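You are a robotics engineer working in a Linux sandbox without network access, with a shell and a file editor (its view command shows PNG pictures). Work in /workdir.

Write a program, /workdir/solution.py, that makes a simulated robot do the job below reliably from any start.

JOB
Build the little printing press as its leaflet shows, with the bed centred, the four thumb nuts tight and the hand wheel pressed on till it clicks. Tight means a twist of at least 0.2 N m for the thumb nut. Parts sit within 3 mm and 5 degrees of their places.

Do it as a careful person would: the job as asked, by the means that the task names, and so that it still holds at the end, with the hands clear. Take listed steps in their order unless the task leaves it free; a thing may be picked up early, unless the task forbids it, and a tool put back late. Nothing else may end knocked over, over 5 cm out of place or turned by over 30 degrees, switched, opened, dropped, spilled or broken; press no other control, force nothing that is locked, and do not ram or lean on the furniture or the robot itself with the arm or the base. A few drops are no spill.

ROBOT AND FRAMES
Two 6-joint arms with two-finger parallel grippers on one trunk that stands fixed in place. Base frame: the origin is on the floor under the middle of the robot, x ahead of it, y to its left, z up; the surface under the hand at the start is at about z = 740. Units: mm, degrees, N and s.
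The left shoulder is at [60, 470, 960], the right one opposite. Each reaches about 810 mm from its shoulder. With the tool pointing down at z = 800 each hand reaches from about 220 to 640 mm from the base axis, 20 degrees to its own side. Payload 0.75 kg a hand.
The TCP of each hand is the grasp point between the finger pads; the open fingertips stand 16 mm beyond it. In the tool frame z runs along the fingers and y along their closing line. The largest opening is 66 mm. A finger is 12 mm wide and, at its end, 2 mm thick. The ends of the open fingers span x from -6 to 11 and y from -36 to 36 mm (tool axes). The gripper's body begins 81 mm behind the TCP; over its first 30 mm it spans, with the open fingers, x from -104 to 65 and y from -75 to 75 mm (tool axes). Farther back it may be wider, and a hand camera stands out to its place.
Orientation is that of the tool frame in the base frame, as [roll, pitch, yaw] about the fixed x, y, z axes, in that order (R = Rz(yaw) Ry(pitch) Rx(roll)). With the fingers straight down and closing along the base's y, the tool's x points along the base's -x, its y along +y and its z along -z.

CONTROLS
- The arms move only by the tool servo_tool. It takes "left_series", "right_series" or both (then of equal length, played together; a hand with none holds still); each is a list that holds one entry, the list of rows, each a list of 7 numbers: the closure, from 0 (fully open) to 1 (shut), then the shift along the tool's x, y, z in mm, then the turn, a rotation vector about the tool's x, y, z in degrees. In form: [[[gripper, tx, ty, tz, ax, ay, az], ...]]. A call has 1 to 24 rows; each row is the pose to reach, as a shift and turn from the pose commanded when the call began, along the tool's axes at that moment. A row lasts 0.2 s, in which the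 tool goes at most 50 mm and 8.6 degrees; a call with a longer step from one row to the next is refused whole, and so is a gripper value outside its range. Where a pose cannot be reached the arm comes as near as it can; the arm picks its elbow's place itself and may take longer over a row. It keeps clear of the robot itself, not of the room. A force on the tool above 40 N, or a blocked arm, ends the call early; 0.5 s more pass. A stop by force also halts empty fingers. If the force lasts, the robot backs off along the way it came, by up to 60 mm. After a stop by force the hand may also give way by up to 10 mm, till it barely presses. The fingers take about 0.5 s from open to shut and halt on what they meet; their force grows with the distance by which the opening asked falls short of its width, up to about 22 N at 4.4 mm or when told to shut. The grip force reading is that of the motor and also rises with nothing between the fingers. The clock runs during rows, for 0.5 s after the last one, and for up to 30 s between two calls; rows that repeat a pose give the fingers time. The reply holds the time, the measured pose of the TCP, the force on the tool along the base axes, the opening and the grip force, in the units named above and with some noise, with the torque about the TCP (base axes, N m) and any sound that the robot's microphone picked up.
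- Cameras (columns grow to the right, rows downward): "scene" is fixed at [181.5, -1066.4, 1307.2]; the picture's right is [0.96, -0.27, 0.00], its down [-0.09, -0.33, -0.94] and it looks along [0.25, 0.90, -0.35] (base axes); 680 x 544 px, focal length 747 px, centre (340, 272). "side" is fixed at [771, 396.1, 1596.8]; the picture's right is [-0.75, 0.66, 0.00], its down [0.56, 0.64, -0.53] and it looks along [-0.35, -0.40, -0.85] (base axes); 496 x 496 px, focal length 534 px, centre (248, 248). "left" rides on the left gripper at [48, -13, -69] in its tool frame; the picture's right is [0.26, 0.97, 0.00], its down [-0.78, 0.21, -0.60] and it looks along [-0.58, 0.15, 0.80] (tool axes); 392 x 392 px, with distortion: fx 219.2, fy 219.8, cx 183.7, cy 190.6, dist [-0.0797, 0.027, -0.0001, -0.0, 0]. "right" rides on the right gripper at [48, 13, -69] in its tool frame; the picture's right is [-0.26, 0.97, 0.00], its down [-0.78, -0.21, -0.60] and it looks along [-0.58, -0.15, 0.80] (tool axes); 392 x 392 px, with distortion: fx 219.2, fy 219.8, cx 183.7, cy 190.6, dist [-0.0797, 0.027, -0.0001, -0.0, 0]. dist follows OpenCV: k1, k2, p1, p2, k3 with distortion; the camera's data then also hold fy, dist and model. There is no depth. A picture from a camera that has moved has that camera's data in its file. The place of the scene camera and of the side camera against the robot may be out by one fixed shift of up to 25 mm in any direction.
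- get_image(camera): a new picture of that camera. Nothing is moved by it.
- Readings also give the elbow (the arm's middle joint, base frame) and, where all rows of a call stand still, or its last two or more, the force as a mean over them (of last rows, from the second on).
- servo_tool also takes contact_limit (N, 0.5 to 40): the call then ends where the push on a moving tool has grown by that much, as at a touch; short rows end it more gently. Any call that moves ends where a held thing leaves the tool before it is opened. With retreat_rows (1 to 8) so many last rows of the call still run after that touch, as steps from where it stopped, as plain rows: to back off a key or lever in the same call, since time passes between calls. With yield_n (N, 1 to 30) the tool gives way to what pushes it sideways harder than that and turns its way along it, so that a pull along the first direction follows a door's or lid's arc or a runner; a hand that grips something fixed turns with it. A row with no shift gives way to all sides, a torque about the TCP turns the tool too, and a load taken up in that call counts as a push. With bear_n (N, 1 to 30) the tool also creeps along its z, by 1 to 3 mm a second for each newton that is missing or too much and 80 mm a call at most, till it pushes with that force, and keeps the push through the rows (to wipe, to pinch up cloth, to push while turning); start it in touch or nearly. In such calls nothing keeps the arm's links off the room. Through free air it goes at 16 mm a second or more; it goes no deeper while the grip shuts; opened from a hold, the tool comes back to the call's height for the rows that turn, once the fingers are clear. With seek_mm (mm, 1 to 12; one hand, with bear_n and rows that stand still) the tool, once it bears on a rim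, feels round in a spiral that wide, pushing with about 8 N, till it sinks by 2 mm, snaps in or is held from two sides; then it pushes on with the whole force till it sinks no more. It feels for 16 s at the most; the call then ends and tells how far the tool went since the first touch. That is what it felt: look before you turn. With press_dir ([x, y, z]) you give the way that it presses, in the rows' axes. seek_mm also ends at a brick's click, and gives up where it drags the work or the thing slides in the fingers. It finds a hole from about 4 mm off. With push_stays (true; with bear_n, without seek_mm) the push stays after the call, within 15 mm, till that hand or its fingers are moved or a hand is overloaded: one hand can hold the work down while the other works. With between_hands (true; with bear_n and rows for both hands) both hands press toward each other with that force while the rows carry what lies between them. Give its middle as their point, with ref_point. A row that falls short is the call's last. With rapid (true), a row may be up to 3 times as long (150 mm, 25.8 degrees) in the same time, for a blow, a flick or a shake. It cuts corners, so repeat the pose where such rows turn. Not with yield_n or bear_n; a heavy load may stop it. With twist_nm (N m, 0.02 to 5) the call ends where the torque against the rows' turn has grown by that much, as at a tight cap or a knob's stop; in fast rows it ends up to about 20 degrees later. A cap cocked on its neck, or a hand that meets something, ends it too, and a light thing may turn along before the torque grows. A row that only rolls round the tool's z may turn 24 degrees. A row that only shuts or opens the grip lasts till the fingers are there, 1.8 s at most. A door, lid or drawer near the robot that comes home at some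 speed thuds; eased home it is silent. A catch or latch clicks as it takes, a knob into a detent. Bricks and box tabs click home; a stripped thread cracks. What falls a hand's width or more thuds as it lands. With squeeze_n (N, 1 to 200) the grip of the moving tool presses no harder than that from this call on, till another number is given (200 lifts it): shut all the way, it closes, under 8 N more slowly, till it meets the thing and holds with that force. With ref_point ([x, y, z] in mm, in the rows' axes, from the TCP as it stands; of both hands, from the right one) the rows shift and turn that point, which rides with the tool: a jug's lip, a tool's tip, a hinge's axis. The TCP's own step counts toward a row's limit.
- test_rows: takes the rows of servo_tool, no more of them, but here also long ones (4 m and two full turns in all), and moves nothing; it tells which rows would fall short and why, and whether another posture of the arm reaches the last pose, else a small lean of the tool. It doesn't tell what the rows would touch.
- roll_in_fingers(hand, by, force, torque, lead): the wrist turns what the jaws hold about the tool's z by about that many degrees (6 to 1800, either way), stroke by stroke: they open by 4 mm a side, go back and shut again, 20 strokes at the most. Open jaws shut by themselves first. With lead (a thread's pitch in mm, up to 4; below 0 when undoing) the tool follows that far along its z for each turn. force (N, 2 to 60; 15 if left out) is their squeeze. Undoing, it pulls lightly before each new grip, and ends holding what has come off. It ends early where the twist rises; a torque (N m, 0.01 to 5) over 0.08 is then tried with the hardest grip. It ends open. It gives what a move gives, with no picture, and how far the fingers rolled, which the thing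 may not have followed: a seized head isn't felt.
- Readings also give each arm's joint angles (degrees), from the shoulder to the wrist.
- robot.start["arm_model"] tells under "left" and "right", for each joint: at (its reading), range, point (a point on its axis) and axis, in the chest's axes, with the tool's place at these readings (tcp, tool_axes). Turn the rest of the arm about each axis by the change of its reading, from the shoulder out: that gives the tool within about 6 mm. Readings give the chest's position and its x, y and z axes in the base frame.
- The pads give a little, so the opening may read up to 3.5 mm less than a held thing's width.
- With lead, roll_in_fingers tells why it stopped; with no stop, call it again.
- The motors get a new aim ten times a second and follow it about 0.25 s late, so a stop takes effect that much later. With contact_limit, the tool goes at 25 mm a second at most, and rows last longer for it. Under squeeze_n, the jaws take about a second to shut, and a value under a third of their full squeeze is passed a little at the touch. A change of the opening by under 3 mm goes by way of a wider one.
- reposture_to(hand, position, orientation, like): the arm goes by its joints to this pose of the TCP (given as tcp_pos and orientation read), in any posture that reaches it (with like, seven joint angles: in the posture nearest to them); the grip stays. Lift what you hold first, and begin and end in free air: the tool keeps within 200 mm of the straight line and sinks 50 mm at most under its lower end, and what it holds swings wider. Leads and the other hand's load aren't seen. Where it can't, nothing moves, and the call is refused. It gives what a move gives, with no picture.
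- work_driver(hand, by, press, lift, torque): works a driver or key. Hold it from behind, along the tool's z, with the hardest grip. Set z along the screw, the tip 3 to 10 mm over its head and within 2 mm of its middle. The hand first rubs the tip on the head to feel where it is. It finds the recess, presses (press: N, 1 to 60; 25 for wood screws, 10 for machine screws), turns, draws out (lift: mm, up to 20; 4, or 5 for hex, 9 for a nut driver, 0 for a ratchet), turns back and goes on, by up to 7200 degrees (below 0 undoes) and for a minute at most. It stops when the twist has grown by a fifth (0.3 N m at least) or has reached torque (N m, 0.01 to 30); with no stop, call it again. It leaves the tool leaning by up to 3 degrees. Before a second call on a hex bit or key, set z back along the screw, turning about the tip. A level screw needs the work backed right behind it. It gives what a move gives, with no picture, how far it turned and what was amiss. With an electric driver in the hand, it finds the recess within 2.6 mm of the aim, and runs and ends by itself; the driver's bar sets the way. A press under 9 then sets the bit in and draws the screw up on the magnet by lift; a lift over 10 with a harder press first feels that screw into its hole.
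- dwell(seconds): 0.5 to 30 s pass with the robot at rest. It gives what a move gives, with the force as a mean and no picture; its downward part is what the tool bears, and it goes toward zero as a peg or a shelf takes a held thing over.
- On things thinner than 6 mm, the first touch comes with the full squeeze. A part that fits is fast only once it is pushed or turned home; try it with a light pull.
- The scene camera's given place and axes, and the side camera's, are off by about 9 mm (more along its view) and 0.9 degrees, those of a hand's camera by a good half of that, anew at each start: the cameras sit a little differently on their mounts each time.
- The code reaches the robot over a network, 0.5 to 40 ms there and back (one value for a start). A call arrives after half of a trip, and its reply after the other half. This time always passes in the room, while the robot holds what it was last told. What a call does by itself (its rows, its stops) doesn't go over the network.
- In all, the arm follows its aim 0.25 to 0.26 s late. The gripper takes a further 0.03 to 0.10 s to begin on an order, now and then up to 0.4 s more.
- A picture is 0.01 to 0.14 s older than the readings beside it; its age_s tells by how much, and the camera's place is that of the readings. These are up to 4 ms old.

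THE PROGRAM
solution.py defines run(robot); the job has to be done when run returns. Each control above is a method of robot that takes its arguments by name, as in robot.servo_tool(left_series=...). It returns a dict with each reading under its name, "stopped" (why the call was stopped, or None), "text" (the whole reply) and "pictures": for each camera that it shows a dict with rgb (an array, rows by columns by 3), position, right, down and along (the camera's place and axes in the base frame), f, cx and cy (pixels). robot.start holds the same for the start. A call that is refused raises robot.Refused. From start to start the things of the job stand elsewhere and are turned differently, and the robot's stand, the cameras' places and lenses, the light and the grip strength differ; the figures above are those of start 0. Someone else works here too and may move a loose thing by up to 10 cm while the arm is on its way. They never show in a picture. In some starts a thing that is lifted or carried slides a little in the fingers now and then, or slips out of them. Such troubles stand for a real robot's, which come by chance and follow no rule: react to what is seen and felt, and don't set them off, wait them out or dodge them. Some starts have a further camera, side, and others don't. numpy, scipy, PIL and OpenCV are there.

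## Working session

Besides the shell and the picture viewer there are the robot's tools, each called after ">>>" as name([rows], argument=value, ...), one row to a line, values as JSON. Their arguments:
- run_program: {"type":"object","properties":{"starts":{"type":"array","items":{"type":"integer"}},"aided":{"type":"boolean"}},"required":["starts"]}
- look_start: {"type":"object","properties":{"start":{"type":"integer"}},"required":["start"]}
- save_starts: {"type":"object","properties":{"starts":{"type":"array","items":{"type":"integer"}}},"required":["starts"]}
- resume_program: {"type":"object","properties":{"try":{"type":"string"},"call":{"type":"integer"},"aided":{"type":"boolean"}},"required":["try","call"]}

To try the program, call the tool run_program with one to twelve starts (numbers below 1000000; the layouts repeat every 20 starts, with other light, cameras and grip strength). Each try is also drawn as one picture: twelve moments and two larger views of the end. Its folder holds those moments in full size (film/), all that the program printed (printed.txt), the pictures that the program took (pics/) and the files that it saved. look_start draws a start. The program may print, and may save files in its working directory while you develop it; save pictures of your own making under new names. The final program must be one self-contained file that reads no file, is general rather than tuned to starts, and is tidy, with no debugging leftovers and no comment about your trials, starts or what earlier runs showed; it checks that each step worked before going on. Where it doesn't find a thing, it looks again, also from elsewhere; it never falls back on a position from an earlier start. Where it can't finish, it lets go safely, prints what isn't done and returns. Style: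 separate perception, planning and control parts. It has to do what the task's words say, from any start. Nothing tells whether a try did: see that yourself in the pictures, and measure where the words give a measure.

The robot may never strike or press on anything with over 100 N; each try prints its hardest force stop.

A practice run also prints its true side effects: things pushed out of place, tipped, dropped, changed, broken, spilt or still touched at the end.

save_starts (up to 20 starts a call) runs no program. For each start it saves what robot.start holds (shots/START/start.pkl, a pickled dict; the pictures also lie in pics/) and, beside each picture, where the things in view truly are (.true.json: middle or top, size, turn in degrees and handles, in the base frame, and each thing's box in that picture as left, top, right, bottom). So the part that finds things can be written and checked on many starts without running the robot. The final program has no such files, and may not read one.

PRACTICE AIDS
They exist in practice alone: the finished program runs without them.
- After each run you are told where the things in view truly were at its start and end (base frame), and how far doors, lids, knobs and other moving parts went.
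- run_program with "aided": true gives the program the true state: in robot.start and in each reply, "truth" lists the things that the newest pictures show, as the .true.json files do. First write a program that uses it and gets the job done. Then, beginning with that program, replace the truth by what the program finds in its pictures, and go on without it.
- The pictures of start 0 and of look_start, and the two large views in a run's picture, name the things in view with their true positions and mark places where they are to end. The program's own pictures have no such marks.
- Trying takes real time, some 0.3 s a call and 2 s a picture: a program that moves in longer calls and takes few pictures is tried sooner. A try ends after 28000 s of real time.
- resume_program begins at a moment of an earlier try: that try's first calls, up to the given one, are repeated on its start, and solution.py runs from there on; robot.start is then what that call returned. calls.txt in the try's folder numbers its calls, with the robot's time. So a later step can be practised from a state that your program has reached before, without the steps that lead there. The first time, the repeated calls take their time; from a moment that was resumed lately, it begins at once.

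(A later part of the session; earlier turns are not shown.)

View /workdir/v/a.png

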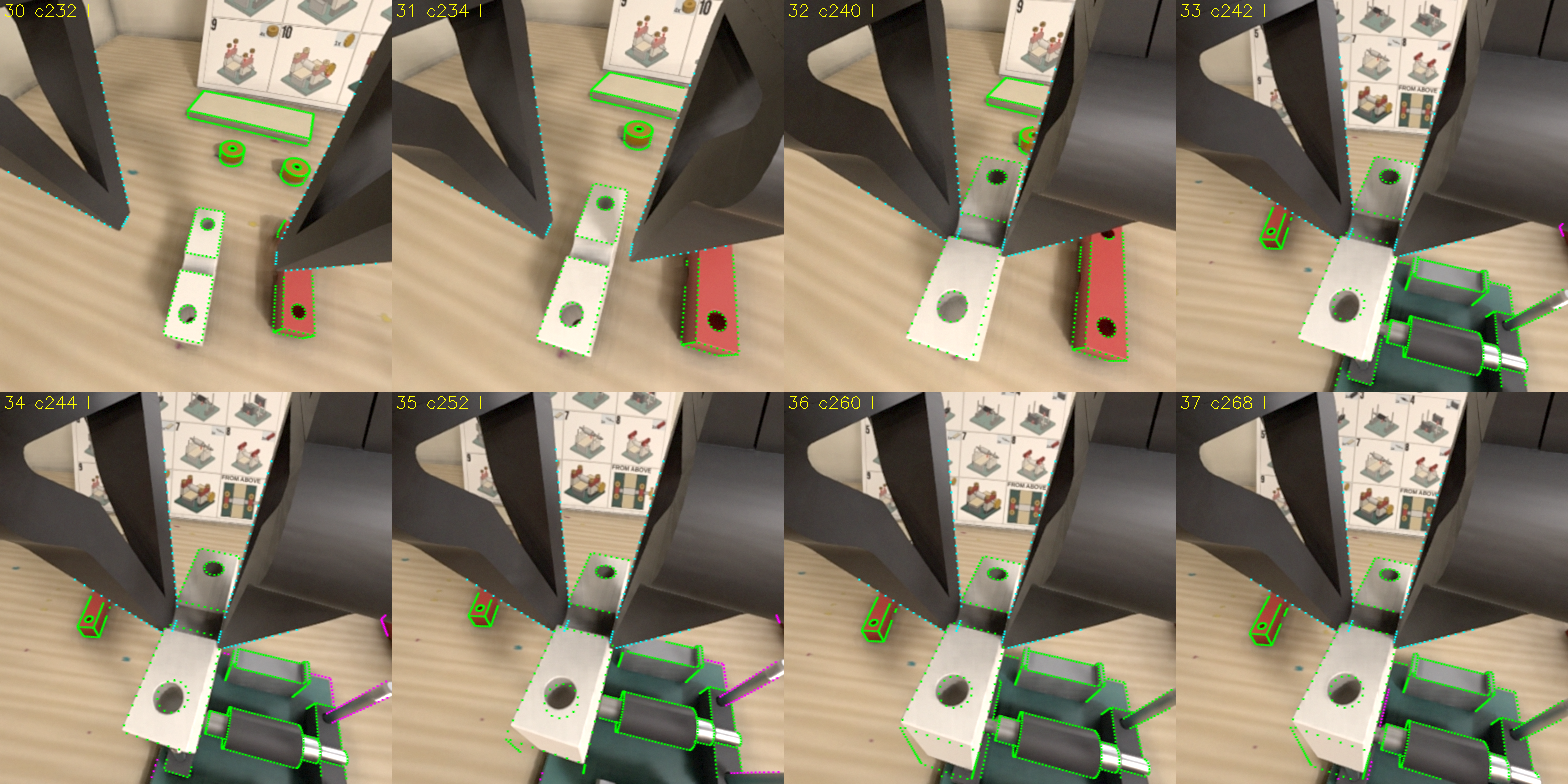

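```bash
cd /workdir && cat mk.sh && wc -l src/*.py *.py && ls
```

```text
#!/bin/sh
# usage: mk.sh [dev tail]; without one, builds the final program
cd /workdir
cat src/[a-x]_*.py > lib.py
if [ -n "$1" ]; then cat lib.py src/y_rec.py "$@" > solution.py; else cp lib.py solution.py; fi
python3 -m py_compile solution.py
   391 src/a_core.py
   488 src/b_vision.py
   184 src/c_plan.py
   152 src/d_arm.py
   181 src/e_hand.py
   109 src/f_job.py
    56 src/y_rec.py
    29 back.py
    33 boxcal.py
    38 bundle.py
    44 dv.py
    33 errm.py
    39 ex_lib.py
    75 fing.py
    47 fit0.py
    36 fit1.py
   122 g0.py
    24 lag.py
    12 lag2.py
    39 leaf.py
  1505 lib.py
     8 lk.py
    20 mont.py
    10 plot.py
    12 show.py
  1566 solution.py
    35 stats.py
    16 stiff.py
     5 t1.py
    16 t_settle.py
    16 t_survey.py
     6 tp.py
    16 tri.py
    13 tv.py
    22 wheel.py
     7 z.py
  5405 total
__pycache__
back.py
boxcal.py
bundle.py
dv.py
errm.py
ex_lib.py
fing.pkl
fing.py
fit0.py
fit1.py
g0.py
lag.py
lag2.py
leaf.py
lib.py
lk.py
mk.sh
mont.py
pics
plot.py
runs
shots
show.py
solution.py
src
start0
stats.py
stiff.py
t1.py
t_settle.py
t_survey.py
tp.py
tri.py
tv.py
v
wheel.py
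z.py
```

```bash
cd /workdir && cat src/a_core.py
```

```text
"""Builds the little printing press with two arms and their hand cameras.

The file has four parts: geometry and the kit's drawings, perception (a filter that fits the drawings to
the pictures and calibrates the arms as it goes), planning (reach, clearance, free places) and control
(moves, grasps and the leaflet's steps). Lengths are in mm, angles in degrees, poses are 4 x 4 matrices.
"""
import collections
import functools
import itertools

import cv2
import numpy as np
from scipy.spatial import ConvexHull
from scipy.spatial.transform import Rotation

HANDS = ("left", "right")
TABLE = 740.0
RAD = np.pi / 180
AXES = np.eye(3)
X, Y, Z = AXES


class Trouble(Exception):
    """A step did not work out."""


# ======================================================================================================
# Geometry
# ======================================================================================================

def rot(vector):
    return cv2.Rodrigues(np.asarray(vector, float) * RAD)[0]


def rotvec(matrix):
    return Rotation.from_matrix(matrix[:3, :3]).as_rotvec(degrees=True)


def pose(position=(0, 0, 0), axes=AXES):
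    result = np.eye(4)
    result[:3, :3], result[:3, 3] = axes, position
    return result


def inverse(frame):
    return pose(-frame[:3, :3].T @ frame[:3, 3], frame[:3, :3].T)


def apply(frame, points):
    return np.asarray(points, float) @ frame[:3, :3].T + frame[:3, 3]


def nudged(frame, step):
    """The frame shifted and turned by a six-vector along its own axes."""
    return frame @ pose(step[:3], rot(step[3:]))


def offset(start, end):
    """The six-vector that nudges start onto end."""
    between = inverse(start) @ end
    return np.r_[between[:3, 3], rotvec(between)]


def shifted(frame, shift):
    return pose(frame[:3, 3] + shift, frame[:3, :3])


def carried(inner):
    """Maps a small nudge of a frame to the nudge of a frame that rides in it at the pose inner."""
    back = inner[:3, :3].T
    result = np.zeros((6, 6))
    result[:3, :3] = result[3:, 3:] = back
    result[:3, 3:] = back @ np.cross(AXES, inner[:3, 3]).T * RAD
    return result


def unit(vectors):
    return vectors / (np.linalg.norm(vectors, axis=-1, keepdims=True) + 1e-12)


def heading(vector):
    return np.degrees(np.arctan2(vector[1], vector[0]))


def wrapped(angle, period=360):
    return (angle + period / 2) % period - period / 2


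def read_pose(reply, hand):
    axes = Rotation.from_euler("xyz", reply[hand + "_orientation"], degrees=True).as_matrix()
    return pose(reply[hand + "_tcp_pos"], axes)


def downward(yaw=0.0, pitch=0.0, roll=0.0):
    """Tool axes with the fingers down; pitch swings their tips forward, away from the camera."""
    return rot(Z * yaw) @ rot(X * roll) @ rot(Y * -pitch) @ np.diag([-1.0, 1, -1])


class Solid:
    """A convex body, kept as its corners and its face planes."""

    def __init__(self, corners):
        self.corners = np.array(corners, float)
        self.planes = np.unique(ConvexHull(self.corners).equations.round(6), axis=0)

    def distance(self, points):
        return (points @ self.planes[:, :3].T + self.planes[:, 3]).max(-1)

    def blocks(self, eye, points, margin):
        """Whether the body, grown by margin, stands between the eye and each point."""
        height = self.planes[:, :3] @ eye + self.planes[:, 3] - margin
        slope = (points - eye) @ self.planes[:, :3].T
        slope[np.abs(slope) < 1e-9] = 1e-9
        reach = -height / slope
        return np.where(slope < 0, reach, 0).max(1).clip(0) < np.where(slope > 0, reach, 1).min(1).clip(None, 1)


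class Body:
    """Several solids, for quick clearance checks."""

    def __init__(self, solids):
        self.corners, self.planes = np.vstack([s.corners for s in solids]), np.vstack([s.planes for s in solids])
        self.firsts = np.cumsum([0] + [len(solid.planes) for solid in solids[:-1]])

    def distance(self, points):
        return np.maximum.reduceat(self.planes[:, :3] @ points.T + self.planes[:, 3:], self.firsts).min()


def cuboid(low, high):
    return Solid(list(itertools.product(*zip(low, high))))


PALE = ("white", "cream")       # colours that show on top faces only: in shade they look like the table


class Shape:
    """A drawing of a thing: its solids, its sharp edges and its round sides, sampled every few mm."""

    def __init__(self, colour, step=2.5):
        self.colour, self.step, self.solids = colour, step, []
        self.edges = np.zeros((0, 13))     # point, tangent, the two faces' normals, trust
        self.sides = np.zeros((0, 8))      # point on the axis, axis, radius, trust

    def line(self, start, end, face, other, trust=1.0):
        start, end = np.array(start, float), np.array(end, float)
        length = np.linalg.norm(end - start)
        along = (end - start) / length
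        margin = min(1.5, length / 2)
        rows = [[*(start + s * along), *along, *face, *other, trust]
                for s in np.linspace(margin, length - margin, max(1, int(length / self.step)))]
        self.edges = np.vstack([self.edges, rows])

    def box(self, low, high, without=None):
        middle, half, first = np.add(low, high) / 2, np.subtract(high, low) / 2, len(self.edges)
        for i, a, b in itertools.product(range(3), (-1, 1), (-1, 1)):
            along, face, other = AXES[i], a * AXES[i - 1], b * AXES[i - 2]
            centre = middle + (face + other) * half
            self.line(centre - along * half, centre + along * half, face, other, 0.4 if (face + other)[2] < 0 else 1)
        if without:
            self.edges = self.edges[[i < first or not without(*e[:3]) for i, e in enumerate(self.edges)]]
        self.solids.append(cuboid(low, high))
        return self

    def ring(self, centre, axis, radius, face, rim, trust=1.0):
        """A circle on a face: the rim of a cylinder, or the mouth of a hole."""
        count = max(14, int(8 * radius / self.step))
        spokes = self.spokes(axis, count)
        normal = np.tile(face * AXES[axis], (count, 1))
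        self.edges = np.vstack([self.edges, np.c_[centre + radius * spokes, np.cross(AXES[axis], spokes), normal,
                                                  spokes if rim else normal, np.full(count, trust)]])
        return self

    def cylinder(self, centre, axis, radius, low, high, trust=1.0, rims=(1, 1)):
        centre, along = np.array(centre, float), AXES[axis]
        for share, level, face in zip(rims, (low, high), (-1, 1)):
            if share:
                self.ring(centre + level * along, axis, radius, face, True, trust * share)
        levels = np.linspace(low + 1.5, high - 1.5, max(1, int((high - low) / self.step)))
        self.sides = np.vstack([self.sides, [[*(centre + s * along), *along, radius, trust] for s in levels]])
        self.solids.append(Solid([centre + s * along + radius * u for s in (low, high) for u in self.spokes(axis, 16)]))
        return self

    @staticmethod
    def spokes(axis, count):
        angles = np.linspace(0, 2 * np.pi, count, endpoint=False)[:, None]
        return np.cos(angles) * AXES[axis - 2] + np.sin(angles) * AXES[axis - 1]

    def body(self):
        return Body(self.solids)

    def skeleton(self):
        """Points spread over the surface, for clearance checks."""
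        rounds = [self.sides[::2, :3] + self.sides[::2, 6:7] * np.cross(self.sides[::2, 3:6], s * u)
                  for u in AXES for s in (-1, 1)]
        return np.vstack([self.edges[::2, :3], *(solid.corners for solid in self.solids), *rounds])

    def outline(self, eye):
        """Rows of point, tangent, outward direction, trust and whether the colour may end there, seen from the eye."""
        e = self.edges
        view = unit(eye - e[:, :3])
        first, second = (e[:, 6:9] * view).sum(1), (e[:, 9:12] * view).sum(1)
        silhouette = np.minimum(first, second) < 0.02
        brim = (np.abs(e[:, 8] - e[:, 11]) > 0.99) & (self.colour in PALE)
        outward = e[:, 6:9] + e[:, 9:12]
        outward[brim & ~silhouette, 2] = 0
        rows = [np.c_[e[:, :6], outward, e[:, 12], silhouette | brim][np.maximum(first, second) > 0.08]]
        centre, axis, radius = self.sides[:, :3], self.sides[:, 3:6], self.sides[:, 6:7]
        view = eye - centre
        view -= axis * (view * axis).sum(1, keepdims=True)
        lean = np.minimum(radius / (np.linalg.norm(view, axis=1, keepdims=True) + 1e-9), 0.99)
        for sign in (-1, 1):
            normal = lean * unit(view) + sign * np.sqrt(1 - lean ** 2) * np.cross(axis, unit(view))
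            rows.append(np.c_[centre + radius * normal, axis, normal, self.sides[:, 7], np.ones(len(centre))])
        return np.vstack(rows)


# ======================================================================================================
# The kit, as drawn in its leaflet, and the gripper
# ======================================================================================================

PLATE, THREAD_END, STUD_TOP, STUD_X, STUD_Y, REST_Y = 15.0, 105.0, 122.0, 60.0, 28.0, 58.0
STUDS = [(sx * STUD_X, sy * STUD_Y) for sx in (-1, 1) for sy in (-1, 1)]
AXLE_END, AXLE_COLLAR, HUB_FACE = 112.0, 98.0, 12.0


def draw_block(colour, height, groove_up, groove_down):
    top = height / 2
    shape = Shape(colour).box((-9.9, -39.9, -top), (9.9, 39.9, top),
                              lambda x, y, z: abs(y) < 7.5 and (groove_up if z > 0 else groove_down))
    for side in (-1, 1):
        shape.ring((0, side * STUD_Y, top), 2, 4.4, 1, False).ring((0, side * STUD_Y, -top), 2, 4.4, -1, False)
        if groove_up:
            shape.line((-10, side * 5.6, top), (10, side * 5.6, top), Z, Z, 0.4)
    return shape


def draw_rest():
    shape = Shape("grey").box((-9.9, -35.9, -23), (9.9, 35.9, 17), lambda x, y, z: z > 15 and abs(y) > 30)
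    for low, high in ((-35.9, -32), (32, 35.9)):
        shape.box((-9.9, low, 17), (9.9, high, 23), lambda x, y, z: z < 17.1)
    return shape


def draw_base():
    shape = Shape("green", 4).box((-80, -80, 3), (80, 80, PLATE))
    for x, y in STUDS:
        shape.cylinder((x, y, 0), 2, 3.95, PLATE, STUD_TOP - 1, 0.3, (0, 0))
    return shape


def draw_roller(colour, trust, long_end):
    shape = Shape(colour).cylinder((0, 0, 0), 1, 15.9, -29.8, 29.8, trust)
    shape.cylinder((0, 0, 0), 1, 9, -46.3, 46.3, 0.2).cylinder((0, 0, 0), 1, 5, -70.5, 70.5, 0.15, (1, not long_end))
    if long_end:
        shape.cylinder((0, 0, 0), 1, 6, 73, AXLE_COLLAR, 0.15)
        shape.cylinder((0, 0, 0), 1, 4.5, AXLE_COLLAR, AXLE_END - 0.5, 0.15, (0, 1))
    return shape


def draw_wheel():
    shape = Shape("yellow").cylinder((0, 0, 0), 1, 27.1, -6, 6, 0.5)
    return shape.cylinder((0, 0, 0), 1, 10, -HUB_FACE, -6, 1, (1, 0)).ring((0, -HUB_FACE, 0), 1, 4.5, -1, False)


# Every loose part has its origin in its middle, z up and y along its length or axle.
SHAPES = {
    "base": draw_base(),
    "saddle": draw_block("black", 24, True, False),
    "spacer": draw_block("white", 45, True, True),
    "clamp": draw_block("red", 22, False, True),
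    "rest": draw_rest(),
    "bed": Shape("cream", 3).box((-29, -80, -5.6), (29, 80, 5.6)),
    "nut": Shape("yellow").cylinder((0, 0, 0), 2, 13.05, -7.25, 7.25, 1, (0.3, 1)).ring((0, 0, 7.25), 2, 3.9, 1, False),
    "black roller": draw_roller("black", 1, False),
    "silver roller": draw_roller("steel", 0.5, True),
    "wheel": draw_wheel(),
}
COUNTS = {"base": 1, "saddle": 2, "spacer": 2, "clamp": 2, "rest": 2, "bed": 1, "nut": 4,
          "black roller": 1, "silver roller": 1, "wheel": 1}
STANDING = {"base": 0, "saddle": 12, "spacer": 22.5, "clamp": 11, "rest": 23, "bed": 5.6, "nut": 7.25,
            "black roller": 21.3, "silver roller": 21.3, "wheel": 33}
LYING = {"black roller": 16, "silver roller": 16, "wheel": 27.5}        # off their stands
ROUND = tuple(LYING)

TIP = np.array([3.0, 0.0, 16.0])        # middle of the fingertips' ends, in the tool frame
OPENING = 66.0


@functools.lru_cache(64)
def finger_solids(width):
    blade = [(x, y, z) for z, xs, ys in ((16, (-1.9, 8), (0, 1.8)), (-25, (-16.7, 16.2), (4.1, 19.7)),
                                         (-48, (-25, 21), (6.4, 25))) for x in xs for y in ys]
    knuckle = [(x, y, z) for z, xs in ((-40, (-23, 19)), (-52, (-28, 29)), (-64, (-28, 29)), (-85, (-24, 26)))
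               for x in xs for y in (6, 25)]
    return [Solid((np.array(piece) + width / 2 * Y) * (1, side, 1)) for piece in (blade, knuckle) for side in (-1, 1)]


def finger_outline(width):
    """Points on the fingers' silhouettes, their tangents, and directions that lead off the finger."""
    lines = (((7.97, 1.74, 16), (16.2, 19.7, -25), (1, 0, 0), np.linspace(0.08, 0.95, 14)),
             ((7.97, 0, 16), (-1.9, 0, 16), (0, -1, 1), np.linspace(0.25, 0.75, 5)),
             ((-1.9, 0, 16), (-23.84, 6.09, -45), (-0.2, -1, 0), np.linspace(0.08, 0.95, 20)))
    rows = np.array([[*(np.add(a, s * np.subtract(b, a)) + width / 2 * Y), *unit(np.subtract(b, a)), *out, 1, 1]
                     for a, b, out, shares in lines for s in shares])
    return np.vstack([rows, rows * np.r_[np.tile((1, -1, 1), 3), 1, 1]])


class Linkage:
    """An arm's kinematics, with the errors by which the true arm differs from its readings."""

    JOINTS = [0, 1, 3, 4, 5, 6]
    OFFSETS, SAG, SHOULDER, LENGTHS, PLAY, MOUNT = (slice(0, 6), slice(6, 9), slice(9, 15), slice(15, 17),
                                                    slice(17, 23), slice(23, 29))
    SPREAD = np.array([0.7, 0.7, 0.7, 1.5, 2.5, 2.5, 0.3, 0.3, 0.3, 3, 3, 3, 0.2, 0.2, 0, 1, 1,
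                       0.04, 0.04, 0.05, 0.08, 0.08, 0.08, 5, 5, 5, 0.35, 0.35, 0.35])
    SIZE = len(SPREAD)

    def __init__(self, start, hand):
        model = start["arm_model"][hand]
        chest = pose(start["chest position"], np.array(start["chest axes"]).T)
        self.home = np.array(model["at"])[self.JOINTS]
        self.limits = np.array(model["range"])[self.JOINTS]
        self.points = apply(chest, np.array(model["point"])[self.JOINTS])
        self.axes = unit(np.array(model["axis"])[self.JOINTS]) @ chest[:3, :3].T
        self.tool = chest @ pose(model["tcp"], Rotation.from_matrix(np.array(model["tool_axes"]).T).as_matrix())
        self.shoulder = self.points[1]
        self.wrist = apply(inverse(self.tool), self.points[4])
        self.hand, self.errors = hand, np.zeros(self.SIZE)
        self.read(start)

    def read(self, reply):
        """Takes the joint angles, refined by the tool's finer reading, and the opening from a reply."""
        rough = np.array(reply[self.hand + "_joint angles"])[self.JOINTS]
        fine = self.solve(read_pose(reply, self.hand), rough, true=False)
        self.angles, self.width = rough if fine is None else fine, reply[self.hand + "_gripper_width"]

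    def links(self, angles, errors=None):
        """The tool's pose, and the joints' points and axes."""
        frame, points, axes = np.eye(4), [], []
        if errors is not None:
            frame = nudged(pose(self.shoulder), errors[self.SHOULDER]) @ pose(-self.shoulder)
        for i, (point, axis, turn) in enumerate(zip(self.points, self.axes, angles - self.home)):
            if errors is not None and i in (2, 3):
                frame = frame @ pose(unit(point - self.points[i - 1]) * errors[self.LENGTHS][i - 2])
            points.append(frame[:3, :3] @ point + frame[:3, 3])
            axes.append(frame[:3, :3] @ axis)
            turned = rot(axis * turn)
            frame = frame @ pose(point - turned @ point, turned)
        return frame @ self.tool, np.array(points), np.array(axes)

    def true_tool(self, angles, errors=None):
        errors = self.errors if errors is None else errors
        tool, points, axes = self.links(angles)
        bent = angles + errors[self.OFFSETS] + errors[self.PLAY]
        for sag, joint, arm, usual in zip(errors[self.SAG], (1, 2, 4), (500, 350, 200), (1, 1, 0)):
            lever = (points[4] + tool[:3, 3]) / 2 - points[joint]
            bent[joint] += sag * (2 * (lever[0] * axes[joint, 1] - lever[1] * axes[joint, 0]) / arm - 2 * usual)
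        return self.links(bent, errors)[0]

    def jacobian(self, angles):
        """The tool's shift and turn, in base axes, for a degree of each joint."""
        tool, points, axes = self.links(angles)
        return np.vstack([np.cross(axes, tool[:3, 3] - points).T * RAD, axes.T])

    def solve(self, target, angles, true=True):
        """The joint readings near the given ones that bring the tool to the target, or None."""
        angles = np.array(angles, float)
        for _ in range(30):
            tool = self.true_tool(angles) if true else self.links(angles)[0]
            miss = np.r_[target[:3, 3] - tool[:3, 3], rotvec(target[:3, :3] @ tool[:3, :3].T)]
            if np.abs(miss).max() < 0.003:
                return angles
            step = np.linalg.lstsq(self.jacobian(angles), miss, rcond=1e-6)[0]
            angles += step * min(1, 25 / np.abs(step).max())
            angles[2] = max(angles[2], 14)
        return None

    def stretch(self, tool):
        """How far the wrist is from the shoulder with the tool at this pose."""
        return np.linalg.norm(apply(tool, self.wrist) - self.shoulder)

    def sensitivity(self, angles):
        """The nudge of the true tool for a unit of each error."""
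        tool = self.true_tool(angles)
        result = np.zeros((6, self.SIZE))
        for i in range(self.PLAY.start):
            result[:, i] = offset(tool, self.true_tool(angles, self.errors + 0.01 * np.eye(self.SIZE)[i])) / 0.01
        result[:, self.PLAY] = result[:, self.OFFSETS]
        return result
```

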